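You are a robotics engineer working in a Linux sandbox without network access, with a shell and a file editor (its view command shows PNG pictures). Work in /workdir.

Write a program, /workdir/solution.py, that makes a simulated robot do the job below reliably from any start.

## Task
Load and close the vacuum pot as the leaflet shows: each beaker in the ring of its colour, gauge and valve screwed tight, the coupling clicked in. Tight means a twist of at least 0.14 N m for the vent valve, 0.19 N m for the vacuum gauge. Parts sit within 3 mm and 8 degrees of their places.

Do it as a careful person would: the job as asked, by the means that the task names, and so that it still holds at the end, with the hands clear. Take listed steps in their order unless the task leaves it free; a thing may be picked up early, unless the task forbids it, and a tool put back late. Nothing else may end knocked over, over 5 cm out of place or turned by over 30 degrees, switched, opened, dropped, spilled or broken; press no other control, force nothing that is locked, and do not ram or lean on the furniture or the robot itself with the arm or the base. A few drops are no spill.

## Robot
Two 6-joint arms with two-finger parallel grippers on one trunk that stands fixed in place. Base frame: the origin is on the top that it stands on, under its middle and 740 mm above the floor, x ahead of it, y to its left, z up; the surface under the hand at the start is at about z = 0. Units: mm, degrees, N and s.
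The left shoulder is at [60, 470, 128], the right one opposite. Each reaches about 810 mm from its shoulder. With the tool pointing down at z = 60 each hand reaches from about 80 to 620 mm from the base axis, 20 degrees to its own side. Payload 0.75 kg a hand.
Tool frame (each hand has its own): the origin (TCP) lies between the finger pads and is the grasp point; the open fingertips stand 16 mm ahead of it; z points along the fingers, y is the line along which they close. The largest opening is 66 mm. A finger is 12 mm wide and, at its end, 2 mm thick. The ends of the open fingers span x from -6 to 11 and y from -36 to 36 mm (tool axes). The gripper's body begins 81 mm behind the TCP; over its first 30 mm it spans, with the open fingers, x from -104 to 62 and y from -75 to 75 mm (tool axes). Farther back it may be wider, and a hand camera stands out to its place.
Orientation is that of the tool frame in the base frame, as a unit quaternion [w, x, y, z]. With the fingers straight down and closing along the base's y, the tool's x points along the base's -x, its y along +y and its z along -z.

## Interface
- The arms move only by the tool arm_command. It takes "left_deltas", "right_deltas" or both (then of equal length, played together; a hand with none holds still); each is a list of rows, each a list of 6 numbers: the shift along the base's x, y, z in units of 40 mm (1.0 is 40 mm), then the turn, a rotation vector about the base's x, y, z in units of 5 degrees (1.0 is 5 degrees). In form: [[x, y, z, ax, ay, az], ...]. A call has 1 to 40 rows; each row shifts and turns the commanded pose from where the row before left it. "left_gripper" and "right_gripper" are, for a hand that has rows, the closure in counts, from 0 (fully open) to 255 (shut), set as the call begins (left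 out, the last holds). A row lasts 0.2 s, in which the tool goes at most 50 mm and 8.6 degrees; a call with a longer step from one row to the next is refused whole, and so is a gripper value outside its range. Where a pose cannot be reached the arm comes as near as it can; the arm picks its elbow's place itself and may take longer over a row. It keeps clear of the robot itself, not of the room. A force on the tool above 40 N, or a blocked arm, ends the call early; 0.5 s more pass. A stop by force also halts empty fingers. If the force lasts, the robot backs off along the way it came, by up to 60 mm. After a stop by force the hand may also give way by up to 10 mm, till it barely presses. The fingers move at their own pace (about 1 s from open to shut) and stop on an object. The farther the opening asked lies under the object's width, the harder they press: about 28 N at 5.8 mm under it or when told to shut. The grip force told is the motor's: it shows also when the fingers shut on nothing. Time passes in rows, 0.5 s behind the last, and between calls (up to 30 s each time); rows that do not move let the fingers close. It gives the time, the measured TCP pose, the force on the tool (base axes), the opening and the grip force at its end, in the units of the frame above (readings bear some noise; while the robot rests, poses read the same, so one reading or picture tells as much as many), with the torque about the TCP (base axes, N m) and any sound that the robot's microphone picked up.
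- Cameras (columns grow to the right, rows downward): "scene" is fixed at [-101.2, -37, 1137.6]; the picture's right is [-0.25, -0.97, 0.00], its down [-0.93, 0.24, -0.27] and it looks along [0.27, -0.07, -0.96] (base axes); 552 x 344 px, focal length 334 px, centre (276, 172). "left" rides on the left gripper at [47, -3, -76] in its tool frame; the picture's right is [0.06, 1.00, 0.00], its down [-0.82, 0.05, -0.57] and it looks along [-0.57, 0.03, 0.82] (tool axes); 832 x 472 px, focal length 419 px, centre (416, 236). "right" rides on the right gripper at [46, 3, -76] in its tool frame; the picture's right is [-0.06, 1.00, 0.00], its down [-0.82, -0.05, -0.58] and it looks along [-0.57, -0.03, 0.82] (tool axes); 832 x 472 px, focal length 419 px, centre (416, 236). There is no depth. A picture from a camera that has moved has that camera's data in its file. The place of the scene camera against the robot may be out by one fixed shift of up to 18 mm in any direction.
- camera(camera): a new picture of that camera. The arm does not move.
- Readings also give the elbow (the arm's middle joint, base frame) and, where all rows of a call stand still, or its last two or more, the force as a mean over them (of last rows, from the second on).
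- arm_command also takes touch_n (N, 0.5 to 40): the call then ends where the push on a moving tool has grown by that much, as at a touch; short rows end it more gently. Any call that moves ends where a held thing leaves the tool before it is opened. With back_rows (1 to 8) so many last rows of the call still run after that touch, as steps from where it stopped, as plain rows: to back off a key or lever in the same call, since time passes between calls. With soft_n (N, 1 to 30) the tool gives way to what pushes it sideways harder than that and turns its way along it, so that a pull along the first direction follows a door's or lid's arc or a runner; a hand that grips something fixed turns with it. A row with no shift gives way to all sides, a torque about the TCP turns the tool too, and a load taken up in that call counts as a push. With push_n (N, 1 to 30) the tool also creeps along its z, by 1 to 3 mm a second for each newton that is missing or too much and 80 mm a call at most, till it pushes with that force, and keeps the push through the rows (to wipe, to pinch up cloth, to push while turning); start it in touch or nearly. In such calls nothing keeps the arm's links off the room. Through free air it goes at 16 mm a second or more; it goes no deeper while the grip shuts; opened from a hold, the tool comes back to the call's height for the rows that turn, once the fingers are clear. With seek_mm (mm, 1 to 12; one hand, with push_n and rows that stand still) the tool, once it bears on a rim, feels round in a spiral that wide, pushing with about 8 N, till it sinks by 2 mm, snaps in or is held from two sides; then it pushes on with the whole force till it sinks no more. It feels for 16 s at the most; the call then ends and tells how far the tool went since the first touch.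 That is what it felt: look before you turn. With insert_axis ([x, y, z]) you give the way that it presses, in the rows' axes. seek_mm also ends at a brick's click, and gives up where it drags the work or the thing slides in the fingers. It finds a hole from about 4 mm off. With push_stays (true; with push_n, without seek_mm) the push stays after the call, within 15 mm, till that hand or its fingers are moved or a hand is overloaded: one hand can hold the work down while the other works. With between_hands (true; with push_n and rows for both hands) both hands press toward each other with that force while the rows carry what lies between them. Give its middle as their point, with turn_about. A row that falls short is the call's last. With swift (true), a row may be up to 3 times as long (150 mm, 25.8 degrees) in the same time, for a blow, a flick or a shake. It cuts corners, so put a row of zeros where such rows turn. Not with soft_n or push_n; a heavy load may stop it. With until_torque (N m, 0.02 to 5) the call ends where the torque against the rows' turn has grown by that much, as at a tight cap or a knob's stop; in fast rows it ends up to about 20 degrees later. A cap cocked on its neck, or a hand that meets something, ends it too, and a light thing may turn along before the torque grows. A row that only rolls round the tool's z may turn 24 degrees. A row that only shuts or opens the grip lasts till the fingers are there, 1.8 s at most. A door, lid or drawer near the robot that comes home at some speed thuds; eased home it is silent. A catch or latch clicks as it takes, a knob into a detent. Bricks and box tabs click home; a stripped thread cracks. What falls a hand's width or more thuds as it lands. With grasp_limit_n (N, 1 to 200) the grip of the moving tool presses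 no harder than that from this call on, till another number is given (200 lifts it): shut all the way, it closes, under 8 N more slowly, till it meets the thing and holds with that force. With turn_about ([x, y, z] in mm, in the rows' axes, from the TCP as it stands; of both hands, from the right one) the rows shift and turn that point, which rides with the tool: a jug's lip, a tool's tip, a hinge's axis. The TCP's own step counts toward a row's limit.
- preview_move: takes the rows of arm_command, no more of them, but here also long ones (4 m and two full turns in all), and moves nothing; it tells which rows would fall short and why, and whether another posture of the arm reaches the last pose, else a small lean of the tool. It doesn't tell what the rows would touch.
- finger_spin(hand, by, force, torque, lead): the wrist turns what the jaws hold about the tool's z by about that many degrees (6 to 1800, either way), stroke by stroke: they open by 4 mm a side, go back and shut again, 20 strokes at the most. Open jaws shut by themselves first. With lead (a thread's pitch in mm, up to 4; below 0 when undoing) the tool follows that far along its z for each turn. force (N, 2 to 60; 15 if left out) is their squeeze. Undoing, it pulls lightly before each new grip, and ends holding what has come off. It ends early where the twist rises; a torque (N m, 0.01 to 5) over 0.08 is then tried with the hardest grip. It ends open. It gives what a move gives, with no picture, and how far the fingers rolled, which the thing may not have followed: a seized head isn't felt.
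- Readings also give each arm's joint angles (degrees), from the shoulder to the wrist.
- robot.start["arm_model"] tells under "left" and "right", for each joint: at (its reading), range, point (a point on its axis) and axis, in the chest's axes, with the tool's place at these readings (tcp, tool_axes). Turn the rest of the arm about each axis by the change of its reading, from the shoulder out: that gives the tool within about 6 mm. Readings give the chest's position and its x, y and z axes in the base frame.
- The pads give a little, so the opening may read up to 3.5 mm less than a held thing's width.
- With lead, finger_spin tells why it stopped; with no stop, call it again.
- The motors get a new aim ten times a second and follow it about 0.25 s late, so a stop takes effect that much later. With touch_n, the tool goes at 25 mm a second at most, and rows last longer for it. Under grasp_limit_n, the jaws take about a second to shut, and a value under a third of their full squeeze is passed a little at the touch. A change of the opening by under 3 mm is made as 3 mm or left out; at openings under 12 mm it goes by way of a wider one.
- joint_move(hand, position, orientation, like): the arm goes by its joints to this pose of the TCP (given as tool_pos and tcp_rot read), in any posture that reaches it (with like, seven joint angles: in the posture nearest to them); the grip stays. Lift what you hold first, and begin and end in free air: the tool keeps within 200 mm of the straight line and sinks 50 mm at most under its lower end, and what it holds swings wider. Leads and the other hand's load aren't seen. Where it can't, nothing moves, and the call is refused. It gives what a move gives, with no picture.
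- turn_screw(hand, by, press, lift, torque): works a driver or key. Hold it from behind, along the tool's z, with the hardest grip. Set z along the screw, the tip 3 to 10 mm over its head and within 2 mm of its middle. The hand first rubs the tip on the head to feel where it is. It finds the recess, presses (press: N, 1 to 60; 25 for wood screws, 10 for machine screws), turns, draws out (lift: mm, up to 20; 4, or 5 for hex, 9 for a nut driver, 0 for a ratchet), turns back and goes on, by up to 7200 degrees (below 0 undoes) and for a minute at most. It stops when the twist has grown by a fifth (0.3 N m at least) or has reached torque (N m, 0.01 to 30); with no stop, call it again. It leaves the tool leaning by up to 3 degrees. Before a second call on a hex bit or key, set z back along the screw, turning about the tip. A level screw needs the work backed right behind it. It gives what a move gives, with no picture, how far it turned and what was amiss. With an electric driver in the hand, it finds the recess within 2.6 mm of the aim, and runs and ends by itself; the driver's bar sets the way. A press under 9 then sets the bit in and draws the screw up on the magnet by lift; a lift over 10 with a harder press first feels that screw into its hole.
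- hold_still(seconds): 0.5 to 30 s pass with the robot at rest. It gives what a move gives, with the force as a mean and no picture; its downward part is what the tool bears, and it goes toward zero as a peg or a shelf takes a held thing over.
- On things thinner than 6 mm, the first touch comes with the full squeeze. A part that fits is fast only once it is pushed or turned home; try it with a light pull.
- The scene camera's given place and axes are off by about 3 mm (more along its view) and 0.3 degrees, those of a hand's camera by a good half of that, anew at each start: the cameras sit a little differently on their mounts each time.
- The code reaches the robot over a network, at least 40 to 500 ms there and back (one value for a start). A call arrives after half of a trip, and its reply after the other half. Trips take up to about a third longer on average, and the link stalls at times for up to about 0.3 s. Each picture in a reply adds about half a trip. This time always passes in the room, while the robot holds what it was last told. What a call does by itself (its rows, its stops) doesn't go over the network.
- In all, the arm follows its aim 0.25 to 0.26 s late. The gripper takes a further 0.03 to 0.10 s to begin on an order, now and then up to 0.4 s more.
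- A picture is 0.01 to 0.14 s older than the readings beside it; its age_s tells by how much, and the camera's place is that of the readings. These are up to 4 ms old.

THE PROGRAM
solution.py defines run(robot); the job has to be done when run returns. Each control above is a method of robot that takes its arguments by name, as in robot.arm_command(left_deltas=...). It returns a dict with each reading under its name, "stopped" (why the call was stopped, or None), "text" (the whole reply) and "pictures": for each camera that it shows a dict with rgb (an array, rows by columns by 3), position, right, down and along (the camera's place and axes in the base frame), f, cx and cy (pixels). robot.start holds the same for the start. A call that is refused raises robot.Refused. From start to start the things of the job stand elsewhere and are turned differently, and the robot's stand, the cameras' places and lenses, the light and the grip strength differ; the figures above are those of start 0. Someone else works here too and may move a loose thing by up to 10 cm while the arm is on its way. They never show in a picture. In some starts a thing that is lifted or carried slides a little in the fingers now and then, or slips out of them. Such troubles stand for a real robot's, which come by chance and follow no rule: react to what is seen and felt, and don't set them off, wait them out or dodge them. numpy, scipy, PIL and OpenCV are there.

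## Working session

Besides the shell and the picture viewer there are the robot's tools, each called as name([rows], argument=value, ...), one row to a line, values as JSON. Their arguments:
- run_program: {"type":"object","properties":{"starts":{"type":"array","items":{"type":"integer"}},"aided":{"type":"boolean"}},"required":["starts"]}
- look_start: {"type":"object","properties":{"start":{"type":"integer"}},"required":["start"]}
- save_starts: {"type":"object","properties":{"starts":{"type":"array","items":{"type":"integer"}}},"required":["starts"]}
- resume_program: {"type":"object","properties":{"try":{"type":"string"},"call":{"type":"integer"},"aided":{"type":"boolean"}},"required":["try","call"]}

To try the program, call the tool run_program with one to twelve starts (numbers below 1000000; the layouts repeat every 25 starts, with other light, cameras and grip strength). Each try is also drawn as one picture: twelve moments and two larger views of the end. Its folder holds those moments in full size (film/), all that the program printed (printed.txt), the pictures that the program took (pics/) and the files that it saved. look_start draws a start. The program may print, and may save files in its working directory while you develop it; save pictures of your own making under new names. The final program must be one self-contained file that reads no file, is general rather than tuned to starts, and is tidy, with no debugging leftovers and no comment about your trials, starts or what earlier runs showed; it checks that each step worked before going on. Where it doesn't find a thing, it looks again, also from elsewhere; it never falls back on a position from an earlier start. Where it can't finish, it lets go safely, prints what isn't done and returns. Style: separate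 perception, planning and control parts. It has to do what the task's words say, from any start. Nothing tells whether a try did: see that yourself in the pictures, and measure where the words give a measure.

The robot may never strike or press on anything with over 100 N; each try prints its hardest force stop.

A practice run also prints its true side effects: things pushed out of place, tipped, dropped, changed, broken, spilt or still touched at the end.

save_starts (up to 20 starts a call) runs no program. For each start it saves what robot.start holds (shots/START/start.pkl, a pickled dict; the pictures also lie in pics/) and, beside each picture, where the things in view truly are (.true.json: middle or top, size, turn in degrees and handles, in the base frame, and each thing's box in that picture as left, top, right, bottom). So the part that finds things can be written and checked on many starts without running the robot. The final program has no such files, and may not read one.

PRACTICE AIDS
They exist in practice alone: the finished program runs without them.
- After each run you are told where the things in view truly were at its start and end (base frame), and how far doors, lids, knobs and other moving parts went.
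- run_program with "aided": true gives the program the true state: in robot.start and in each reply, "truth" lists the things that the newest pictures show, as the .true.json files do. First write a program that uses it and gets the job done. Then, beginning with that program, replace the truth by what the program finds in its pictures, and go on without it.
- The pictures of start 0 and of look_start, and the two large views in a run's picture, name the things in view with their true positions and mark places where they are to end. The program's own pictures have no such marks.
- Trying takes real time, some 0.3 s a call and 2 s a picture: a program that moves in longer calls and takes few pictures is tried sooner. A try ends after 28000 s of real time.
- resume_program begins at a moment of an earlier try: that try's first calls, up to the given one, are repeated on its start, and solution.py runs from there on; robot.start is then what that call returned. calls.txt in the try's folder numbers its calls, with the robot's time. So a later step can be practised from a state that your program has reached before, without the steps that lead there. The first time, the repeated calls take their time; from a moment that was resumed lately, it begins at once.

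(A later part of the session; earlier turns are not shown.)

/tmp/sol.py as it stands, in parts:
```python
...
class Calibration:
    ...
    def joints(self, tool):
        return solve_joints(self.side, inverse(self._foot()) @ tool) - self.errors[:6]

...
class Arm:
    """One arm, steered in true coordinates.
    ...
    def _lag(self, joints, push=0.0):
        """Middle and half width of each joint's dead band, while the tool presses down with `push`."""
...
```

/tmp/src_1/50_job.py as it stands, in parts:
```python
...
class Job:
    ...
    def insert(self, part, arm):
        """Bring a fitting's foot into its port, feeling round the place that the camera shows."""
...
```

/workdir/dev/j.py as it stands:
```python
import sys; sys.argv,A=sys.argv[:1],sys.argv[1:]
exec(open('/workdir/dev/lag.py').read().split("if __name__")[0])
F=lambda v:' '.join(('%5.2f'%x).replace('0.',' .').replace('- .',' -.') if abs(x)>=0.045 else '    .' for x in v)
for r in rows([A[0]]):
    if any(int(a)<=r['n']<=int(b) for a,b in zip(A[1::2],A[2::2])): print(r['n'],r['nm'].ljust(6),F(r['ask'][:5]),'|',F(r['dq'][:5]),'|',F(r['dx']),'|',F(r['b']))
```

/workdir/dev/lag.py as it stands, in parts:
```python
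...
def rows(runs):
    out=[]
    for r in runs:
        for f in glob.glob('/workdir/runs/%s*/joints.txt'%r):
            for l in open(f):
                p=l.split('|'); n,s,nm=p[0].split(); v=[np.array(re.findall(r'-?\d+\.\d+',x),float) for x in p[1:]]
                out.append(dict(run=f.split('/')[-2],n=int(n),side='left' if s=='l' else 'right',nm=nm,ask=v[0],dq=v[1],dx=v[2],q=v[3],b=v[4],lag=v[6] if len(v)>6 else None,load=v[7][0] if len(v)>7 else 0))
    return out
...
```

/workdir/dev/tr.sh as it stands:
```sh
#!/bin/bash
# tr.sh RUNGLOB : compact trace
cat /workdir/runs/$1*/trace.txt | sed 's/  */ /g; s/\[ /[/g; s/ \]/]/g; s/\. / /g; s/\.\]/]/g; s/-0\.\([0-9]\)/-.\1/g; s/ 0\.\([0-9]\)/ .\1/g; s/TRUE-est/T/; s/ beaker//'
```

```bash
cd /workdir && export OMP_NUM_THREADS=1 && cat > /tmp/a.py <<'E'
exec(open('/workdir/dev/off.py').read())
import re
out={}
for d in sorted(glob.glob('/workdir/runs/048_*')):
    J={}
    for l in open(d+'/joints.txt'):
        p=l.split('|'); h=p[0].split(); v=lambda s:np.array([float(x) for x in s.split()[1:]])
        J[int(h[0])]=(h[1],h[2],v(p[1]),v(p[2]),v(p[3]),v(p[4]),v(p[8])[0])
    tr=[l.split() for l in open(d+'/trace.txt')]; name=None; first=False
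    for i,t in enumerate(tr):
        if len(t)<3: continue
        if t[2]=='LINE_UP': first=True; name=t[3]
        if t[2]=='sink' and first:
            first=False; n=int(t[0]); rows=[]
            while n in J and J[n][1]=='sink': rows.insert(0,J[n]); n-=1
            if not rows: continue
            side='left' if rows[0][0]=='l' else 'right'; A=Arm.__new__(Arm); A.side=side; A.bias=np.zeros(6); A.load=rows[0][6]
            half=A._lag(rows[0][5])[1][1]; want=float(re.findall(r'[-\d.]+',' '.join(t[3:6]))[0]); got=-sum(r[4][2] for r in rows)
            out.setdefault(name,[]).append((max(r[2][1] for r in rows)/half,got<want-.1,half,max(-r[4][2] for r in rows)))
for k,v in out.items():
    v=np.array(v); print(k,len(v),'ratio',np.percentile(v[:,0],[10,50,90,100]),'early %.2f half %.2f'%(v[:,1].mean(),v[:,2].mean()),'jump',np.percentile(v[:,3],[50,90]))
E
python /tmp/a.py; for r in 120 124 125; do dev/tr.sh 048_start$r | grep -B1 -E "(MISSED|ENTERED) (vac|vent)" | grep -v "^--" | sed 's/sup .* \[\(.*\)\] tilt/[\1] tilt/' | grep -v sink| cut -c1-110; echo; done
```

```text
carrier 70 ratio [1.19 1.3  1.47 1.69] early 0.01 half 1.01 jump [2.09 3.1 ]
red 12 ratio [1.47 1.54 1.6  1.67] early 0.00 half 0.96 jump [3.07 3.6 ]
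white 5 ratio [1.44 1.5  1.52 1.52] early 0.20 half 0.99 jump [1.97 2.45]
grey 5 ratio [1.39 1.54 1.64 1.64] early 0.00 half 0.94 jump [2.55 2.88]
sealing 32 ratio [1.28 1.44 1.64 1.72] early 0.12 half 0.99 jump [2.02 4.13]
lid 14 ratio [1.11 1.29 1.48 1.53] early 0.00 half 1.10 jump [2.75 3.91]
vacuum 7 ratio [1.43 1.59 1.66 1.72] early 0.00 half 0.97 jump [2.11 4.32]
vent 11 ratio [1.21 1.31 1.48 1.59] early 0.27 half 1.03 jump [1.89 2.66]
hose 25 ratio [1.43 1.55 1.67 1.7 ] early 0.00 half 0.93 jump [2.6 3.4]
714 981 MISSED vacuum gauge [1 1.9 9.9] .4 .0 ins .1 grip [0.3 -0 -0] .5
751 1022 obs vacuum gauge H r #751 [220.9 -28.6 108.8] tilt .8 T [-5.1 2.3 .2] y0 t0 z109
751 1022 ENTERED vacuum gauge [-.6 .1 6.7] .7 .0 ins 3.3 grip [0.2 -0 0] .6
866 1196 MISSED vent valve [1 1.8 10.1] 1.0 .0 ins -.1 grip [-.2 .2 .2] 1.2
890 1224 MISSED vent valve [-.2 -.9 13.9] .6 .0 ins -3.9 grip [-.2 .2 0] 1.3
919 1256 obs vent valve H r #919 [216.8 31.7 108.1] tilt .3 T [-4.8 2.2 -.1] y0 t0 z108
919 1256 ENTERED vent valve [-.5 .2 6.1] .3 .0 ins 3.9 grip [-.1 .2 -0] 1.2

1069 1447 MISSED vacuum gauge [0.4 1 9.7] .5 .0 ins .3 grip [0.4 -.1 .6] .5
1101 1484 obs vacuum gauge H r #1101 [219.1 -22 109] tilt .2 T [2.8 -4 0] y0 t0 z109
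1101 1484 ENTERED vacuum gauge [-.3 .4 7] .2 .0 ins 3.0 grip [0.3 -.1 .6] .6
1243 1701 MISSED vent valve [0.3 0 9.8] .4 .0 ins .2 grip [0.1 -0 11.1] .7
1275 1740 MISSED vent valve [-.7 -.1 10.6] .3 .0 ins -.6 grip [0.2 -.1 10.9] .7
1306 1778 MISSED vent valve [0.3 2.4 10.7] .6 .0 ins -.7 grip [0.2 -.1 10.9] .6
1334 1810 obs vent valve H r #1334 [225.1 39.5 110] tilt .6 T [3.1 -3.3 -1] y0 t0 z109
1334 1810 ENTERED vent valve [0.4 .2 7.8] .6 .0 ins 2.2 grip [0.3 -.1 10.9] .7

669 901 MISSED vacuum gauge [0.6 2.5 9.7] .5 .0 ins .3 grip [-.5 -.1 .6] .3
701 934 obs vacuum gauge H r #701 [195.2 -18.4 109.2] tilt 1.0 T [-3.6 .4 -.2] y0 t0 z109
701 934 ENTERED vacuum gauge [-.7 -.3 7.1] 1.0 .0 ins 2.9 grip [-.6 -.1 .6] .4
819 1105 MISSED vent valve [0 -1 10.5] .6 .0 ins -.5 grip [-.1 -.1 -1.1] .5
843 1131 MISSED vent valve [0.3 1.3 13.1] .8 .0 ins -3.1 grip [-.1 -.1 -1.2] .6
873 1163 obs vent valve H r #873 [195.5 40.7 108.6] tilt .6 T [-3.6 .2 -.6] y0 t0 z108
873 1163 ENTERED vent valve [0.5 -.5 6.6] .6 .0 ins 3.4 grip [-.1 -.1 -1.3] .8
```

```bash
cd /workdir && dev/tr.sh 048_start125 | awk '$1>=645 && $1<=701' | grep -v "obs" | cut -c1-125; python dev/j.py 048_start125 653 669 686 699 | cut -c1-92;  python dev/j.py 048_start120 702 714 | cut -c1-92
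```

```text
645 869 move r [41.4 -267.5 83.2] h94 f[1 2 -9] tw-.04 w44.5 e [-.6 -.2 .4]
645 869 CHECKPOINT 645 enter vacuum gauge
645 869 ENTER vacuum gauge real 849 
645 869 LINE_UP vacuum gauge real 849 ((10.0, 7.0), array([0., 0., 0]))
646 871 move r [40.7 -267.8 172.9] h94 f[-1 2 -8] tw-.04 w44.5 e [-.7 -.3 1.3]
647 878 move r [200.1 -20.2 173] h179 f[-5 -15 -6] tw-.04 w44.5 e [3.5 -.7 1.3]
650 882 move r [196.3 -18.6 159.2] h179 f[1 1 4] tw0.03 w44.5 e [-.2 .2 2.6]
659 890 sink [5.2 3] r [197.2 -17.3 152.6] h179 f[-3 -11 -4] tw-.03 w44.5
662 894 settle r [196.7 -18.4 150.5] h179 f[5 14 0] tw0.02 w44.5 e [0.1 -0 -2.2 -0 -.1 -0]
669 901 sink [4.8 3] r [197 -16.1 149.4] h179 f[1 6 11] tw0.01 w44.5
669 901 MISSED vacuum gauge [0.6 2.5 9.7] .5 .0 ins .3 grip [-.5 -.1 .6] .3
672 905 back_off [7.3] r [197.3 -16.1 157.1] h179 f[2 7 -4] tw-.02 w44.5
672 905 LINE_UP vacuum gauge real 890 ((10.0, 7.0), array([-.3, -1.2, 0]))
673 906 move r [197.3 -20.2 157.2] h179 f[6 17 -0] tw0.01 w44.5 e [1.1 -.3 .5]
676 909 settle r [196.4 -19.9 158.5] h179 f[-3 -8 -6] tw-.04 w44.5 e [0 .2 1.8 .2 .3 0]
684 917 sink [4.9 3] r [197.1 -19.5 153.2] h179 f[-4 -11 -2] tw-.01 w44.5
689 923 settle r [196.8 -19.3 152.7] h179 f[1 5 -1] tw0.00 w44.5 e [0.2 .3 -.5 .1 .8 -.1]
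699 933 sink [7 3] r [196.4 -18.2 146.5] h179 f[-2 0 9] tw0.04 w44.5
701 934 ENTERED vacuum gauge [-.7 -.3 7.1] 1.0 .0 ins 2.9 grip [-.6 -.1 .6] .4
701 934 CHECKPOINT 701 screw_in vacuum gauge
701 934 SCREW_IN vacuum gauge real 925 
653 sink       .   .93     .     .     . |     .  -.06   .10     .  -.10 |   .10  -.13     .
654 sink       .  1.15  -.10     .   .10 |     .     .     .     .   .05 |  -.06  -.09     .
655 sink       .  1.30  -.09     .   .05 |     .   .17  -.05     .     . |   .17   .12 -1.11
656 sink       .  1.29     .   .06     . |     .   .15     .     .  -.13 |   .08   .55 -1.17
657 sink       .  1.31     .   .05   .14 |     .     .     .     .     . |     .     .  -.09
658 sink       .  1.46     .   .05   .15 |     .   .25     .     .     . |   .11   .24 -1.93
659 sink       .  1.37     .   .06   .16 |     .   .26     .     .     . |   .08   .27 -1.97
660 nudge      .  1.12     .     .   .61 |     .   .23     .     .   .65 |  -.69 -2.02 -1.87
661 nudge      .  -.76     .     .  -.48 |     .     .  -.16  -.08  -.23 |   .82  1.25   .93
662 nudge      .  -.75   .11   .37   .37 |     .     .   .26   .17  -.16 |  -.67  -.31 -1.22
663 sink       .   .94     .     .     . |   .05   .06  -.06     .  -.28 |     .  1.28  -.23
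664 sink    -.05  1.03   .06     .   .28 |     .   .33  -.42     .   .32 |   .19   .63  -.59
665 sink    -.05   .86   .47     .  -.05 |     .     .     .     .  -.18 |   .18   .52  -.19
666 sink       .  1.01   .45     .   .13 |     .     .     .     .     . |     .     .  -.09
667 sink       .  1.16   .45     .   .14 |     .     .     .     .     . |     .     .     .
668 sink    -.06  1.31   .45     .   .12 |     .     .     .     .     . |     .     .     .
669 sink    -.06  1.47   .45     .   .12 |     .     .     .     .     . |     .  -.08     .
686 nudge      .   .96     .     .   .37 |     .     .     .     .     . |   .09     .  -.09
687 nudge      .  -.61     .     .   .38 |     .     .     .     .   .32 |  -.22 -1.05   .22
688 nudge      .  -.59     .     .  -.37 |  -.07     .     .     .  -.20 |   .75   .41   .24
689 nudge      .  -.55     .   .33     . |  -.08     .     .   .29     . |  -.30   .24   .34
690 sink       .   .93     .     .     . |   .06     .     .  -.06  -.31 |   .09  1.23   .12
691 sink    -.06  1.09     .   .06   .31 |  -.05     .     .     .     . |   .39  -.17  -.27
692 sink       .  1.23     .   .07   .32 |     .     .   .20     .  -.14 |     .  -.30 -1.17
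693 sink       .  1.37  -.18   .07   .45 |     .     .   .21     .  -.20 |   .37  -.27 -1.09
694 sink       .  1.52  -.39   .09   .65 |     .   .42  -.41     .   .61 |  -.29  -.27 -1.31
695 sink       .  1.27     .   .08     . |     .     .     .     .     . |  -.10   .08     .
696 sink       .  1.42     .   .07     . |     .     .     .   .09  -.20 |  -.12   .72  -.08
697 sink       .  1.58     .     .   .23 |     .   .27     .   .18   .05 |  -.77     . -2.41
698 sink       .  1.47     .  -.20   .18 |     .   .06  -.10     .   .10 |     .   .05     .
699 sink       .  1.56   .08  -.20   .07 |     .     .     .     .     . |     .   .08     .
702 nudge      .  -.75     .     .   .36 |     .     .     .     .     . |     .     .   .27
703 nudge      .  -.72     .     .   .36 |     .  -.05     .     .     . |     .  -.08   .26
704 nudge      .  -.67     .     .   .35 |     .  -.05     .     .     . |  -.17  -.15   .36
705 nudge      .  -.62     .  -.26     . |  -.05     .     .  -.27     . |  1.32  -.34   .17
706 nudge      .  -.62     .   .48     . |     .  -.07     .   .30     . |  -.81   .36   .64
707 sink       .   .94     .     .     . |     .     .  -.07     .     . |     .   .40   .27
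708 sink       .  1.09   .07     .     . |     .     .     .     .     . |   .10     .  -.15
709 sink       .  1.22   .09     .     . |     .   .15     .     .  -.12 |   .19   .33 -1.35
710 sink       .  1.23   .06     .   .14 |     .   .17  -.09   .05     . |  -.05   .32  -.94
711 sink       .  1.22   .15  -.08   .10 |     .     .     .     .  -.10 |   .18   .28  -.38
712 sink       .  1.34   .14  -.08   .20 |     .   .25     .     .     . |     .     . -2.15
713 sink       .  1.25   .13  -.08   .17 |     .     .  -.05     .     . |   .11   .06     .
714 sink       .  1.38   .17  -.08   .14 |     .     .     .     .     . |     .   .11     .
```

```bash
cd /workdir && dev/tr.sh 048_start119 | grep -E "(MISSED|ENTERED) (hose)|SETBACK the hose" | cut -c1-100 | awk 'NR<=4 || NR>=8 && NR<=14 || NR>20'; dev/tr.sh 048_start119 | grep "obs hose" | awk 'NR<=7 || NR%14==0' | cut -c1-120; echo; dev/tr.sh 048_start124 | grep "obs vent" | head -9 | cut -c1-120
```

```text
1685 1613 MISSED hose coupling [-.3 -.5 13.1] .5 -.0 ins .9 grip [2.8 -.2 1.9] 21.7
1712 1636 MISSED hose coupling [-.1 .1 13.6] .4 -.0 ins .4 grip [3 -.2 1.6] 22.1
1744 1665 MISSED hose coupling [0.7 0 13.1] .6 -.0 ins .9 grip [2.9 -.2 1.8] 22.2
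1763 1681 MISSED hose coupling [-.2 1.4 13.2] .5 -.0 ins .8 grip [2.9 -.3 1.8] 22.2
1837 1743 MISSED hose coupling [1.5 1.7 13.1] .1 -.0 ins .9 grip [2.9 -.3 1.7] 22.3
1839 1745 SETBACK the hose coupling does not enter its place
1867 1771 MISSED hose coupling [-.5 -1.2 13.2] .2 -.0 ins .8 grip [2.8 -.2 1.9] 22.2
1905 1804 MISSED hose coupling [2.2 -.3 15.2] .8 -.0 ins -1.2 grip [3.4 -.3 .4] 21.8
1913 1811 SETBACK the hose coupling is not where it was
1933 1830 SETBACK the hose coupling is not where it was
1987 1880 MISSED hose coupling [0.9 1.7 14.1] .6 -.0 ins -.1 grip [1.9 -.6 1] 18.5
2169 2025 MISSED hose coupling [-1.4 -2.3 14.2] .7 -.0 ins -.2 grip [2 -.8 .6] 18.6
2171 2027 SETBACK the hose coupling does not enter its place
2203 2053 MISSED hose coupling [-.5 .8 14.4] .1 -.0 ins -.4 grip [2 -.8 .8] 18.7
2227 2072 MISSED hose coupling [2.4 .4 14.4] .3 -.0 ins -.4 grip [2 -.7 .8] 18.8
2250 2091 MISSED hose coupling [-1 -.8 14.4] .2 -.0 ins -.4 grip [2.1 -.7 .7] 18.9
2272 2109 MISSED hose coupling [2.2 -.8 14.3] .3 -.0 ins -.3 grip [2 -.7 .7] 19.0
2298 2128 ENTERED hose coupling [-2.7 4 9.2] 5.1 -.0 ins 4.8 grip [2.6 -.5 1.7] 25.0
1648 1572 obs hose coupling r #1648 sup .92 n107 s1 [33 -336.2 11] tilt .0 T [2 -4.8 -0] y0 t0 z11
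1652 1575 obs hose coupling r #1652 sup .90 n105 s3 [33 -336.1 11.1] tilt .0 T [2 -4.9 -.1] y0 t0 z11
1657 1580 obs hose coupling r #1657 sup .80 n102 s4 [33 -336.3 11.1] tilt .0 T [2 -4.7 -.1] y0 t0 z11
1665 1594 obs hose coupling H r #1665 sup .68 n81 s30 [184.3 -86 169.3] tilt 7.6 T [1.1 -3.5 -.6] y0 t1 z169
1668 1597 obs hose coupling H r #1668 NONE [184.9 -90.4 120.5] tilt 1.1 T [1.2 -4.1 -.5] y0 t5 z120
1668 1597 obs hose coupling H r #1668 NONE [184.9 -90.4 120.5] tilt 1.1 T [1.2 -4.1 -.5] y0 t5 z120
1668 1597 obs hose coupling H r #1668 sup .63 n78 s0 [184.9 -90.4 120.6] tilt 1.0 T [1.2 -4.2 -.6] y0 t5 z120
1768 1685 obs hose coupling H r #1768 NONE [184.6 -88.5 119.5] tilt .4 T [1.4 -4.4 0] y0 t7 z119
1879 1780 obs hose coupling H r #1879 NONE [189.1 -89.3 120.5] tilt 1.6 T [1.2 -4.1 .1] y0 t5 z120
1913 1811 obs hose coupling H r #1913 NONE [191.9 -89.6 120.1] tilt .8 T [1.3 -4.2 -1.6] y0 t6 z119
1944 1842 obs hose coupling H l #1944 NONE [191.9 -89.7 120.6] tilt 1.1 T [1.2 -3.8 .9] y0 t11 z121
1996 1885 obs hose coupling H l #1996 sup .45 n96 s2 [190.1 -88.7 117.9] tilt .7 T [1 -4 -.4] y0 t3 z117
2067 1940 obs hose coupling H l #2067 NONE [189.6 -87.2 117.8] tilt .2 T [0.5 -4.7 1.7] y0 t3 z120
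2181 2035 obs hose coupling H l #2181 sup .45 n97 s1 [187.2 -86.7 119.6] tilt 1.3 T [0.9 -4.7 -1.1] y0 t2 z119
2298 2128 obs hose coupling H l #2298 NONE [186.8 -86.2 107.9] tilt .8 T [1.1 -5.1 -.4] y0 t5 z107

1193 1629 obs vent valve r #1193 sup .74 n91 s0 [34.7 -188.8 15.1] tilt .0 T [0.3 -1.2 -.1] y0 t0 z15
1197 1634 obs vent valve r #1197 sup .86 n91 s3 [34.7 -189.1 15.1] tilt .0 T [0.3 -1 -.1] y0 t0 z15
1202 1641 obs vent valve r #1202 sup .87 n91 s3 [34.5 -189 15.1] tilt .0 T [0.5 -1 -.1] y0 t0 z15
1208 1656 obs vent valve H r #1208 NONE [226.9 39.3 171.7] tilt 1.6 T [3.3 -3.7 -12.2] y0 t2 z159
1208 1656 obs vent valve H r #1208 sup .83 n59 s40 [226.9 39.3 171.7] tilt 1.6 T [3.3 -3.7 -12.2] y0 t2 z159
1208 1656 obs vent valve H r #1208 sup .90 n60 s6 [227.3 39.3 160] tilt 2.3 T [3.1 -3.5 -.5] y0 t2 z159
1211 1661 obs vent valve H r #1211 sup .93 n60 s1 [224.6 41.2 117.4] tilt .8 T [3.5 -2.9 -.4] y0 t1 z117
1214 1665 obs vent valve H r #1214 sup .90 n60 s0 [226.3 41.5 121.8] tilt 1.3 T [2.9 -3.1 -1.3] y0 t1 z121
1227 1682 obs vent valve H r #1227 sup .93 n60 s0 [225.5 39.9 118.9] tilt 1.0 T [2.8 -3.6 -1.4] y0 t1 z118
```

```bash
cd /workdir && dev/tr.sh 048_start125 | awk '$1>=966 && $1<=1005' | cut -c1-330 | head -30
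```

```text
966 1296 grip [66] r [196.5 40.9 176.1] h-11 f[-2 -7 -4] tw-.03 w65.8
967 1296 obs vent valve r #967 sup .77 n91 s2 [195.5 41.2 102.1] tilt 1.6 T [-3 0 -.1] y0 t0 z102
967 1296 obs lid r #967 sup .74 n232 s15 [195 -19.2 68] tilt .0 T [-4 .2 0] y-1 t0 z68
967 1296 obs pot r #967 NONE [194.9 -15.6 -0] tilt .1 T [-3.9 -1.4 0] y-2 t0 z0
967 1296 PLACED vent valve [-.4 .4 0] .0 .0
967 1296 CHECKPOINT 967 fit hose coupling
967 1296 PICK hose coupling real 1301 
969 1299 grip [66] r [196.6 40.9 176.5] h-11 f[1 4 1] tw0.02 w65.8
970 1300 move r [195.7 39.2 196.9] h-11 f[-8 -24 -10] tw0.02 w65.8 e [-.9 -1.7 1.9]
971 1305 move r [43.1 -338.4 195.1] h87 f[0 8 2] tw-.03 w65.8 e [0.2 .1 .1]
972 1306 move r [44.1 -340.8 143.6] h88 f[2 -1 7] tw0.04 w65.8 e [1.2 -2.3 0]
974 1307 obs hose coupling r #974 sup .87 n108 s14 [43.6 -343.5 11] tilt .0 T [-7.6 1.5 -0] y0 t0 z11
979 1311 move r [43.1 -338.7 89.4] h87 f[1 1 6] tw0.09 w65.8 e [0.6 -3.6 .9]
981 1312 obs hose coupling r #981 sup .90 n107 s4 [43.9 -343.7 11] tilt .0 T [-7.9 1.7 -0] y0 t0 z11
982 1314 grip [32] r [44.2 -340.6 89.8] h87 f[2 3 -1] tw-.03 w31.6
983 1315 settle r [43 -335.2 87.6] h88 f[2 -4 4] tw-.03 w31.6 e [0.2 0 -1 .1 .2 .2]
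984 1316 SETBACK the right arm was stopped: out of reach
985 1317 RECOVER hose coupling real 1314 
987 1320 back_off [12] r [42.7 -332.8 75.3] h88 f[-0 5 -6] tw-.06 w31.6
987 1320 PICK hose coupling real 1316 
989 1322 grip [66] r [43.2 -333.3 75.5] h88 f[-1 -1 -1] tw0.00 w65.8
990 1324 move r [43.5 -339 143.9] h87 f[-1 1 -7] tw0.00 w65.8 e [0 .8 .4]
992 1326 obs hose coupling r #992 sup .89 n107 s1 [43.8 -343.7 11] tilt .0 T [-7.8 1.8 -0] y0 t0 z11
995 1328 move r [45.3 -338.3 89.2] h87 f[-1 -0 6] tw0.04 w65.8 e [2.2 -0 .7]
997 1329 obs hose coupling r #997 sup .87 n106 s3 [43.7 -343.7 11] tilt .0 T [-7.7 1.7 -0] y0 t0 z11
998 1331 grip [32] r [46.5 -339.3 89.6] h87 f[-2 -4 -2] tw-.04 w31.6
999 1333 settle r [42.9 -338.5 89.4] h88 f[2 -4 1] tw0.05 w31.6 e [-.1 -.3 .9 -.5 .5 .7]
1000 1334 SETBACK the right arm was stopped: out of reach
1000 1334 SETBACK the right arm refused a move: it found no way there; nothing moved
1000 1334 RECOVER hose coupling real 1325 
```

```bash
cd /workdir; wc -l src/*; cat src/10_geometry.py src/30_control.py
```

```text
  203 src/10_geometry.py
  224 src/20_perception.py
  397 src/25_scene.py
  276 src/30_control.py
  288 src/40_plan.py
  452 src/50_job.py
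 1840 total
"""Load and close the vacuum pot.

The program has four parts:

* geometry:   rigid motions and the kinematics of the two arms,
* perception: models of the things, fitted to the hand cameras' pictures together
              with the errors of the arms, so that the robot calibrates itself as it looks,
* control:    moving a soft, sticking arm to where it is meant to be,
* planning:   the leaflet's steps, each one checked and if need be done again.

Units are mm, degrees, N and s. Poses are 4 x 4 matrices in the base frame.
"""
import contextlib
import itertools

import cv2
import numpy as np
from scipy.spatial.transform import Rotation


class Setback(Exception):
    """A step did not go as planned."""


# --------------------------------------------------------------------------------------
# Geometry
# --------------------------------------------------------------------------------------

SIDES = ("left", "right")
MIRROR = {"left": -1.0, "right": 1.0}
UPPER_ARM = np.array([59.5, 0.0, 300.0])
FOREARM = 300.0
WRIST_TO_TCP = 199.8
TOOL_DOWN = np.diag([-1.0, 1.0, -1.0])


def turn(vector):
    """Rotation matrix of a rotation vector in degrees."""
    return cv2.Rodrigues(np.radians(np.asarray(vector, float)))[0]


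def turn_vector(rotation):
    """Rotation vector, in degrees, of a rotation matrix."""
    return np.degrees(Rotation.from_matrix(rotation).as_rotvec())


def about_y(angle):
    return turn([0, angle, 0])


def about_z(angle):
    return turn([0, 0, angle])


def pose(position, rotation=None):
    result = np.eye(4)
    result[:3, 3] = position
    if rotation is not None:
        result[:3, :3] = rotation
    return result


def inverse(motion):
    return pose(-motion[:3, :3].T @ motion[:3, 3], motion[:3, :3].T)


def apply(motion, points):
    return np.asarray(points, float) @ motion[:3, :3].T + motion[:3, 3]


def shifted(motion, shift):
    return pose(motion[:3, 3] + shift, motion[:3, :3])


def at_height(motion, z):
    return shifted(motion, [0, 0, z - motion[2, 3]])


def wrap(angle):
    return (angle + 180.0) % 360.0 - 180.0


def bearing(vector):
    return float(np.degrees(np.arctan2(vector[1], vector[0])))


def direction(angle):
    return about_z(angle)[:, 0]


def yaw_of(motion):
    return bearing(motion[:3, 0])


def tilt_of(motion):
    return float(np.degrees(np.arccos(np.clip(abs(motion[2, 2]), 0, 1))))


def tool_pose(position, heading, pitch=0.0):
    """Fingers down, the camera looking towards `heading`; `pitch` lifts the fingers that way."""
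    return pose(position, about_z(heading) @ about_y(-pitch) @ TOOL_DOWN)


def heading_of(tool):
    return bearing(np.cross(tool[:3, 1], [0, 0, 1]))


def shoulder(side):
    return np.array([60.0, -470.0 * MIRROR[side], 128.0])


def azimuth(side, position):
    """Bearing of a place from the arm's shoulder."""
    return bearing(np.asarray(position)[:2] - shoulder(side)[:2])


def forward(side, joints):
    """Nominal TCP pose, and a point on each joint's axis with the axis itself."""
    sign = MIRROR[side]
    point, frame = shoulder(side), np.eye(3)
    links = (np.zeros(3), UPPER_ARM, [0, 0, FOREARM], np.zeros(3), np.zeros(3), [0, 0, WRIST_TO_TCP])
    points, axes = [], []
    for angle, rolls, link in zip(joints, (1, 0, 0, 1, 0, 1), links):
        axis = np.array([0.0, 0.0, sign] if rolls else [0.0, 1.0, 0.0])
        points.append(point)
        axes.append(frame @ axis)
        frame = frame @ turn(axis * angle)
        point = point + frame @ link
    return pose(point, frame), np.array(points), np.array(axes)


def jacobian(side, joints, point):
    """Shift of `point` (mm) and turn of the tool (degrees) for one degree of each joint."""
    _, points, axes = forward(side, joints)
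    return np.vstack([np.radians(np.cross(axes, point - points)).T, axes.T])


def solve_joints(side, tool):
    """Joint angles (elbow up) of a nominal TCP pose."""
    sign = MIRROR[side]
    wrist = tool[:3, 3] - WRIST_TO_TCP * tool[:3, 2] - shoulder(side)
    reach, upper = np.hypot(wrist[0], wrist[1]), np.linalg.norm(UPPER_ARM)
    crank = np.degrees(np.arctan2(UPPER_ARM[0], UPPER_ARM[2]))
    cosine = (wrist @ wrist - upper ** 2 - FOREARM ** 2) / (2 * upper * FOREARM)
    bend = np.arccos(np.clip(cosine, -1, 1))
    lean = np.arctan2(reach, wrist[2]) - np.arctan2(FOREARM * np.sin(bend), upper + FOREARM * np.cos(bend))
    waist, lift, elbow = bearing(wrist), np.degrees(lean) - crank, np.degrees(bend) + crank
    rest = (about_z(waist) @ about_y(lift + elbow)).T @ tool[:3, :3]
    return np.array([sign * waist, lift, elbow, sign * bearing(rest[:2, 2]),
                     np.degrees(np.arccos(np.clip(rest[2, 2], -1, 1))),
                     sign * bearing([-rest[2, 0], rest[2, 1]])])


def within_range(joints):
    """Whether the joints keep a margin from their stops and from the stretched arm."""
    return bool(np.all(joints > [-170, -100, 22, -120, 8, -173]) and np.all(joints < [170, 67, 172, 120, 123, 173]))


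def pose_error(actual, wanted, point=(0, 0, 0)):
    """Shift of a point of the tool, and turn, that lead from `actual` to `wanted`."""
    return np.r_[apply(wanted, point) - apply(actual, point), turn_vector(wanted[:3, :3] @ actual[:3, :3].T)]


class Calibration:
    """How an arm and its camera differ from their readings.

    The 17 errors are: joint offsets (6), shift (3) and tilt (2) of the arm's foot,
    shift (3) and turn (3) of the camera on its mount.
    """

    SPREAD = np.r_[0.8, 0.8, 0.8, 3.0, 3.0, 3.0, 5.0, 5.0, 3.0, 0.25, 0.25, [1.2] * 3, [0.15] * 3]

    def __init__(self, side):
        self.side = side
        self.mount, self.mount_readings = np.eye(4), 0
        self.errors = np.zeros(len(self.SPREAD))

    def read_mount(self, joints, camera):
        """Average the camera's nominal place on the tool over readings taken together."""
        self.mount_readings += 1
        step = pose_error(self.mount, inverse(forward(self.side, joints)[0]) @ camera) / self.mount_readings
        self.mount = pose(self.mount[:3, 3] + step[:3], turn(step[3:]) @ self.mount[:3, :3])

    def joints_behind(self, camera):
        """The joint readings that go with a reading of the camera's pose."""
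        return solve_joints(self.side, camera @ inverse(self.mount))

    def _foot(self):
        centre = shoulder(self.side) * [1, 1, 0]
        tilt = turn([self.errors[9], self.errors[10], 0])
        return pose(centre - tilt @ centre + self.errors[6:9], tilt)

    def tool(self, joints):
        return self._foot() @ forward(self.side, joints + self.errors[:6])[0]

    def joints(self, tool):
        return solve_joints(self.side, inverse(self._foot()) @ tool) - self.errors[:6]

    def camera_in_tool(self):
        return pose(self.mount[:3, 3] + self.errors[11:14], turn(self.errors[14:17]) @ self.mount[:3, :3])

    def camera(self, reading):
        return self.tool(self.joints_behind(reading)) @ self.camera_in_tool()


# --------------------------------------------------------------------------------------
# Control
# --------------------------------------------------------------------------------------

FULL_OPENING = 66.0
FIRM = 200.0
ROW_UNITS = np.array([40, 40, 40, 5, 5, 5])
ROW_GRAIN = np.array([0.1, 0.1, 0.1, 0.01, 0.01, 0.01])


def read_joints(reply, side):
    """The six joint angles, refined by the more finely told TCP pose."""
    told = np.delete(np.array(reply[side + "_joint angles"], float), 2)
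    w, x, y, z = reply[side + "_tcp_rot"]
    tool = pose(reply[side + "_tool_pos"], Rotation.from_quat([x, y, z, w]).as_matrix())
    nominal = forward(side, told)[0]
    weights = 1 / np.array([0.1, 0.1, 0.1, 0.06, 0.06, 0.06])
    slopes = weights[:, None] * jacobian(side, told, nominal[:3, 3])
    misfit = weights * pose_error(nominal, tool)
    return told + np.linalg.solve(slopes.T @ slopes + np.eye(6) / 0.04 ** 2, slopes.T @ misfit)


class Arm:
    """One arm, steered in true coordinates.

    Each joint sags under gravity and sticks within a dead band round its aim. The arm's
    aim is therefore set ahead of the wanted angles by the expected lag.
    """

    GIVE = np.array([0.0, 0.185, 0.1, 1.2, 1.2, 0.0])
    LOADED = np.array([0.0, 1.0, 1.0, 0.0, 0.0, 0.0])
    JUMP = np.array([0.08, 0.15, 0.12, 0.12, 0.13, 0.12])

    def __init__(self, robot, side):
        self.robot = robot
        self.side = side
        self.calibration = Calibration(side)
        self.load = 0.0
        self.clicked = False
        self.bias = np.zeros(6)
        self._read(robot.start)
        self.calibration.read_mount(self.joints, camera_pose(robot.start["pictures"][side]))
        self.take_aim()

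    @property
    def tool(self):
        return self.calibration.tool(self.joints)

    @property
    def rolled(self):
        """How far the wrist is rolled clockwise, as seen from above."""
        return self.joints[5] * MIRROR[self.side]

    def _order(self, control, **arguments):
        try:
            reply = control(**arguments)
        except self.robot.Refused as refusal:
            raise Setback(f"the {self.side} arm refused a move: {refusal}") from refusal
        self._read(reply)
        return reply

    def _read(self, reply):
        self.joints = read_joints(reply, self.side)
        self.force = np.array(reply[self.side + "_ft_force"], float)
        self.twist = float(reply[self.side + "_ft_torque"][2])
        self.opening = float(reply[self.side + "_gripper_width"])
        self.clicked |= "snap" in reply["text"]

    def take_aim(self):
        """Give the arm a known aim at the place where it stands."""
        self.aim, self.drive = self.joints + self._lag(self.joints)[0], np.zeros(6)
        tool = forward(self.side, self.aim)[0]
        self.command = pose(tool[:3, 3].round(1), tool[:3, :3])
        x, y, z, w = Rotation.from_matrix(tool[:3, :3]).as_quat()
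        with contextlib.suppress(Setback):
            self._order(self.robot.joint_move, hand=self.side, position=self.command[:3, 3].tolist(),
                        orientation=[w, x, y, z], like=np.insert(self.aim, 2, 0).tolist())

    def _lag(self, joints, push=0.0):
        """Middle and half width of each joint's dead band, while the tool presses down with `push`."""
        tool, points, axes = forward(self.side, joints)
        masses = ((1, 0.79, 0.25 * points[1] + 0.75 * points[2]), (2, 0.74, 0.37 * points[2] + 0.63 * points[3]),
                  (5, 0.8, apply(tool, [15, 0, -115])), (5, self.load - push / 9.81, tool[:3, 3]))
        torques = sum((np.arange(6) <= link) * (np.cross(centre - points, [0, 0, -9.81e-3 * mass]) * axes).sum(axis=1)
                      for link, mass, centre in masses)
        return self.bias - self.GIVE * torques, np.array([0.16, 0.55 + 0.055 * abs(torques[1]), 0.42, 0.18, 0.22, 0.18])

    def _rows(self, aims, row_turn):
        """Rows that lead the commanded pose through the joint aims, without their rounding adding up."""
        for aim in aims:
            goal = forward(self.side, aim)[0]
            step = pose_error(self.command, goal)
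            count = int(max(np.linalg.norm(step[:3]) / 48, np.linalg.norm(step[3:]) / row_turn)) + 1
            for left in range(count, 0, -1):
                step = np.round(pose_error(self.command, goal) / left / ROW_GRAIN) * ROW_GRAIN
                self.command = pose(self.command[:3, 3] + step[:3], turn(step[3:]) @ self.command[:3, :3])
                yield (step / ROW_UNITS).tolist()

    def _play(self, aims, opening=None, row_turn=8.3, **options):
        """Play the joint aims; whatever cuts them short leaves the arm's own aim unknown."""
        rows = list(self._rows(aims, row_turn))
        if opening is not None:
            options[self.side + "_gripper"] = int(round(255 * (1 - np.clip(opening / FULL_OPENING, 0, 1))))
        try:
            for first in range(0, len(rows), 40):
                options[self.side + "_deltas"] = rows[first:first + 40]
                reply = self._order(self.robot.arm_command, **options)
                if reply["stopped"] or "out of reach" in reply["text"]:
                    raise Setback(f"the {self.side} arm was stopped: {reply['stopped'] or 'out of reach'}")
        except Setback:
            self.take_aim()
            raise
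        self.aim = np.array(aims[-1])

    def _follow(self, path, free=True):
        """Lead the joints along a path, allowing for sag and dead bands.

        The dead bands of shoulder and elbow are wide and roughly known, so their short steps start from
        the lag that they have. A move in `free` air tells where the dead bands truly lie.
        """
        start, start_lag, start_drive = self.joints, self.aim - self.joints, self.drive
        start_middle = self._lag(start)[0]
        reached, drive, travel, aims = start.copy(), start_drive * self.LOADED, np.zeros(6), []
        for joints in path:
            moving = np.abs(joints - reached) > 0.03
            drive[moving] = np.sign(joints - reached)[moving]
            travel[moving] += np.abs(joints - reached)[moving]
            reached[moving] = joints[moving]
            middle, half = self._lag(joints)
            near = start_lag + middle - start_middle + 0.7 * half * (drive - start_drive)
            share = self.LOADED * np.exp(-(travel / 0.6) ** 2)
            aims.append(reached + share * near + (1 - share) * (middle + drive * half))
        self._play(aims + aims[-1:])
        moved = self.joints - start
        if np.abs(self.joints - reached).max() > 6:
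            raise Setback(f"the {self.side} arm did not get where it was sent")
        self.drive = drive * np.where((np.abs(moved) < 0.04) & (travel > 0.04), 0.7, 1.0)
        if free:
            expected = middle + half * np.where(travel > 0.6, drive, np.sign(moved))
            self.bias += 0.12 * (np.abs(moved) > 0.12) * np.clip(self.aim - self.joints - expected, -0.6, 0.6)

    def snap(self):
        """A picture from the arm at rest, whose camera pose is also the best reading of the joints."""
        if self.drive.any():
            self.relax()
        shot = self.robot.camera(camera=self.side)["pictures"][self.side]
        self.calibration.read_mount(self.joints, camera_pose(shot))
        self.joints = self.calibration.joints_behind(camera_pose(shot))
        return Picture(shot, self.calibration, self.opening)

    def reaches(self, goal):
        return within_range(self.calibration.joints(goal))

    def is_free(self, goal):
        """Whether the arm can get to a pose without meeting the robot itself."""
        if not self.reaches(goal):
            return False
        joints = self.calibration.joints(goal)
        middle, half = self._lag(joints)
        aim = joints + middle + half * np.sign(joints - self.joints)
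        step = pose_error(self.command, forward(self.side, aim)[0])
        reply = self.robot.preview_move(**{self.side + "_deltas": [(step / ROW_UNITS).tolist()]})
        return "fall short" not in reply["text"]

    def move(self, goal, speed=35.0, free=True):
        """Go to a pose in a straight line, easing in and out; `speed` is in mm a row."""
        if not self.reaches(goal):
            raise Setback(f"the {self.side} arm cannot reach {np.round(goal[:3, 3])}")
        start, swing = self.tool[:3, 3], self.calibration.joints(goal) - self.joints
        rows = int(1.5 * max(np.linalg.norm(goal[:3, 3] - start), np.abs(swing).max() * 4.5) / speed) + 1
        phase = np.arange(1, rows + 1) / rows
        path = [self.calibration.joints(pose(start + (goal[:3, 3] - start) * part,
                                             self.calibration.tool(self.joints + swing * part)[:3, :3]))
                for part in phase ** 2 * (3 - 2 * phase)]
        self._follow(path, free)

    def nudge(self, goal, slack, point=(0, 0, 0), free=True):
        """A small move made with as few joints as will do, since each joint that moves adds its own jump.

        `slack` is what may be off: sideways and in height (mm), in tilt and in heading (degrees).
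        """
        weights = 1 / np.array(slack, float)[[0, 0, 1, 2, 2, 3]]
        error = weights * pose_error(self.tool, goal, point)
        place = apply(forward(self.side, self.joints)[0], point)
        slopes = weights[:, None] * jacobian(self.side, self.joints, place)
        scatter = (self.JUMP * np.linalg.norm(slopes, axis=0)) ** 2
        options = []
        for used in itertools.product(*[(0.0, 1.0)] * 5, [float(abs(error[5]) > 0.5)]):
            step = np.linalg.lstsq(slopes * used, error, rcond=None)[0]
            if np.abs(step).max() > 0.03:
                options.append((np.sum((error - slopes @ step) ** 2) + scatter @ used, step))
        if options:
            self._follow([self.joints + min(options, key=lambda option: option[0])[1]], free)

    def lifted(self, tool, height):
        """The pose raised to a height, and drawn in towards the shoulder as far as the arm's reach demands."""
        via = at_height(tool, max(height, tool[2, 3]))
        inward = -2 * direction(azimuth(self.side, via[:3, 3]))
        return next(filter(self.reaches, (shifted(via, inward * steps) for steps in range(25))), via)

    def raised(self, tool, height):
        return self.lifted(tool, tool[2, 3] + height)

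    def is_near(self, goal):
        return np.linalg.norm((goal - self.tool)[:2, 3]) < 15 and abs(wrap(heading_of(goal) - heading_of(self.tool))) < 20

    def travel(self, goal, height, speed=35.0):
        """Rise to `height`, cross over and come down to a pose."""
        if not self.is_near(goal):
            for end in (self.tool, goal):
                if end[2, 3] < height - 5:
                    self.move(self.lifted(end, height), speed)
        self.move(goal, speed)

    def is_at(self, goal, slack, point=(0, 0, 0)):
        error = pose_error(self.tool, goal, point)
        sizes = np.hypot(*error[:2]), abs(error[2]), np.hypot(*error[3:5]), abs(error[5])
        return bool(np.all(np.less(sizes, slack)))

    def settle(self, goal, slack, point=(0, 0, 0), tries=10):
        for _ in range(tries):
            if self.is_at(goal, slack, point):
                return
            self.nudge(goal, slack, point)

    def relax(self, rows=1, **options):
        """Put the aim in the middle of the dead bands, where the arm neither pushes nor creeps."""
        self._play([self.joints + self._lag(self.joints)[0]] * rows, **options)
        self.drive = np.zeros(6)

    def grip(self, opening, limit=FIRM):
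        self.relax(1 if opening else 3, opening=opening, grasp_limit_n=limit)

    def above(self, goal, height):
        """The pose from which sinking by `height` leads to the goal."""
        joints = self.calibration.joints(goal)
        return self.calibration.tool(joints + np.eye(6)[1] * height / jacobian(self.side, joints, goal[:3, 3])[2, 1])

    def sink(self, depth, lead):
        """Feel downwards by the shoulder alone, until the tool is `depth` lower or trails its aim by `lead`."""
        middle, half = self._lag(self.joints)
        aim, top = self.joints + middle + 0.8 * half * np.eye(6)[1], self.tool[2, 3]
        mm_per_degree = -jacobian(self.side, self.joints, self.tool[:3, 3])[2, 1]
        trailing = -0.5 * half[1] * mm_per_degree
        while top - self.tool[2, 3] < depth and trailing < lead:
            before = self.tool[2, 3]
            aim = aim + np.eye(6)[1] * 1.3 / mm_per_degree
            self._play([aim])
            sunk = before - self.tool[2, 3]
            trailing = max(trailing + 1.3 - sunk, 0 if sunk > 0.6 else -np.inf)
        self.drive = np.eye(6)[1]

    def back_off(self, height):
        """Rise by the shoulder alone, which keeps the tool from scraping sideways."""
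        self.relax()
        goal = self.tool[2, 3] + height
        for _ in range(3):
            if self.tool[2, 3] < goal - 1.5:
                self._follow([self.calibration.joints(self.above(self.tool, goal - self.tool[2, 3]))], free=False)

    def press(self, force):
        """Press straight down from where the tool stands."""
        way = np.linalg.solve(jacobian(self.side, self.joints, self.tool[:3, 3]), [0, 0, -1, 0, 0, 0])
        middle, half = self._lag(self.joints, force)
        self.drive = np.clip(way / 0.03, -1, 1) * [0, 1, 1, 0, 0, 0]
        self._play([self.joints + middle + self.drive * half] * 2)

    def roll(self, angle, sink=0.0):
        """Roll the wrist clockwise, as seen from above, while the aim sinks by `sink`."""
        rows = int(abs(angle) / 22) + 1
        lowered = solve_joints(self.side, shifted(forward(self.side, self.aim)[0], [0, 0, -sink]))
        change = np.r_[(lowered - self.aim)[:5], angle * MIRROR[self.side]]
        self.drive[5] = np.sign(change[5])
        self._play([self.aim + change * (row + 1) / rows for row in range(rows)], row_turn=23.5)
```

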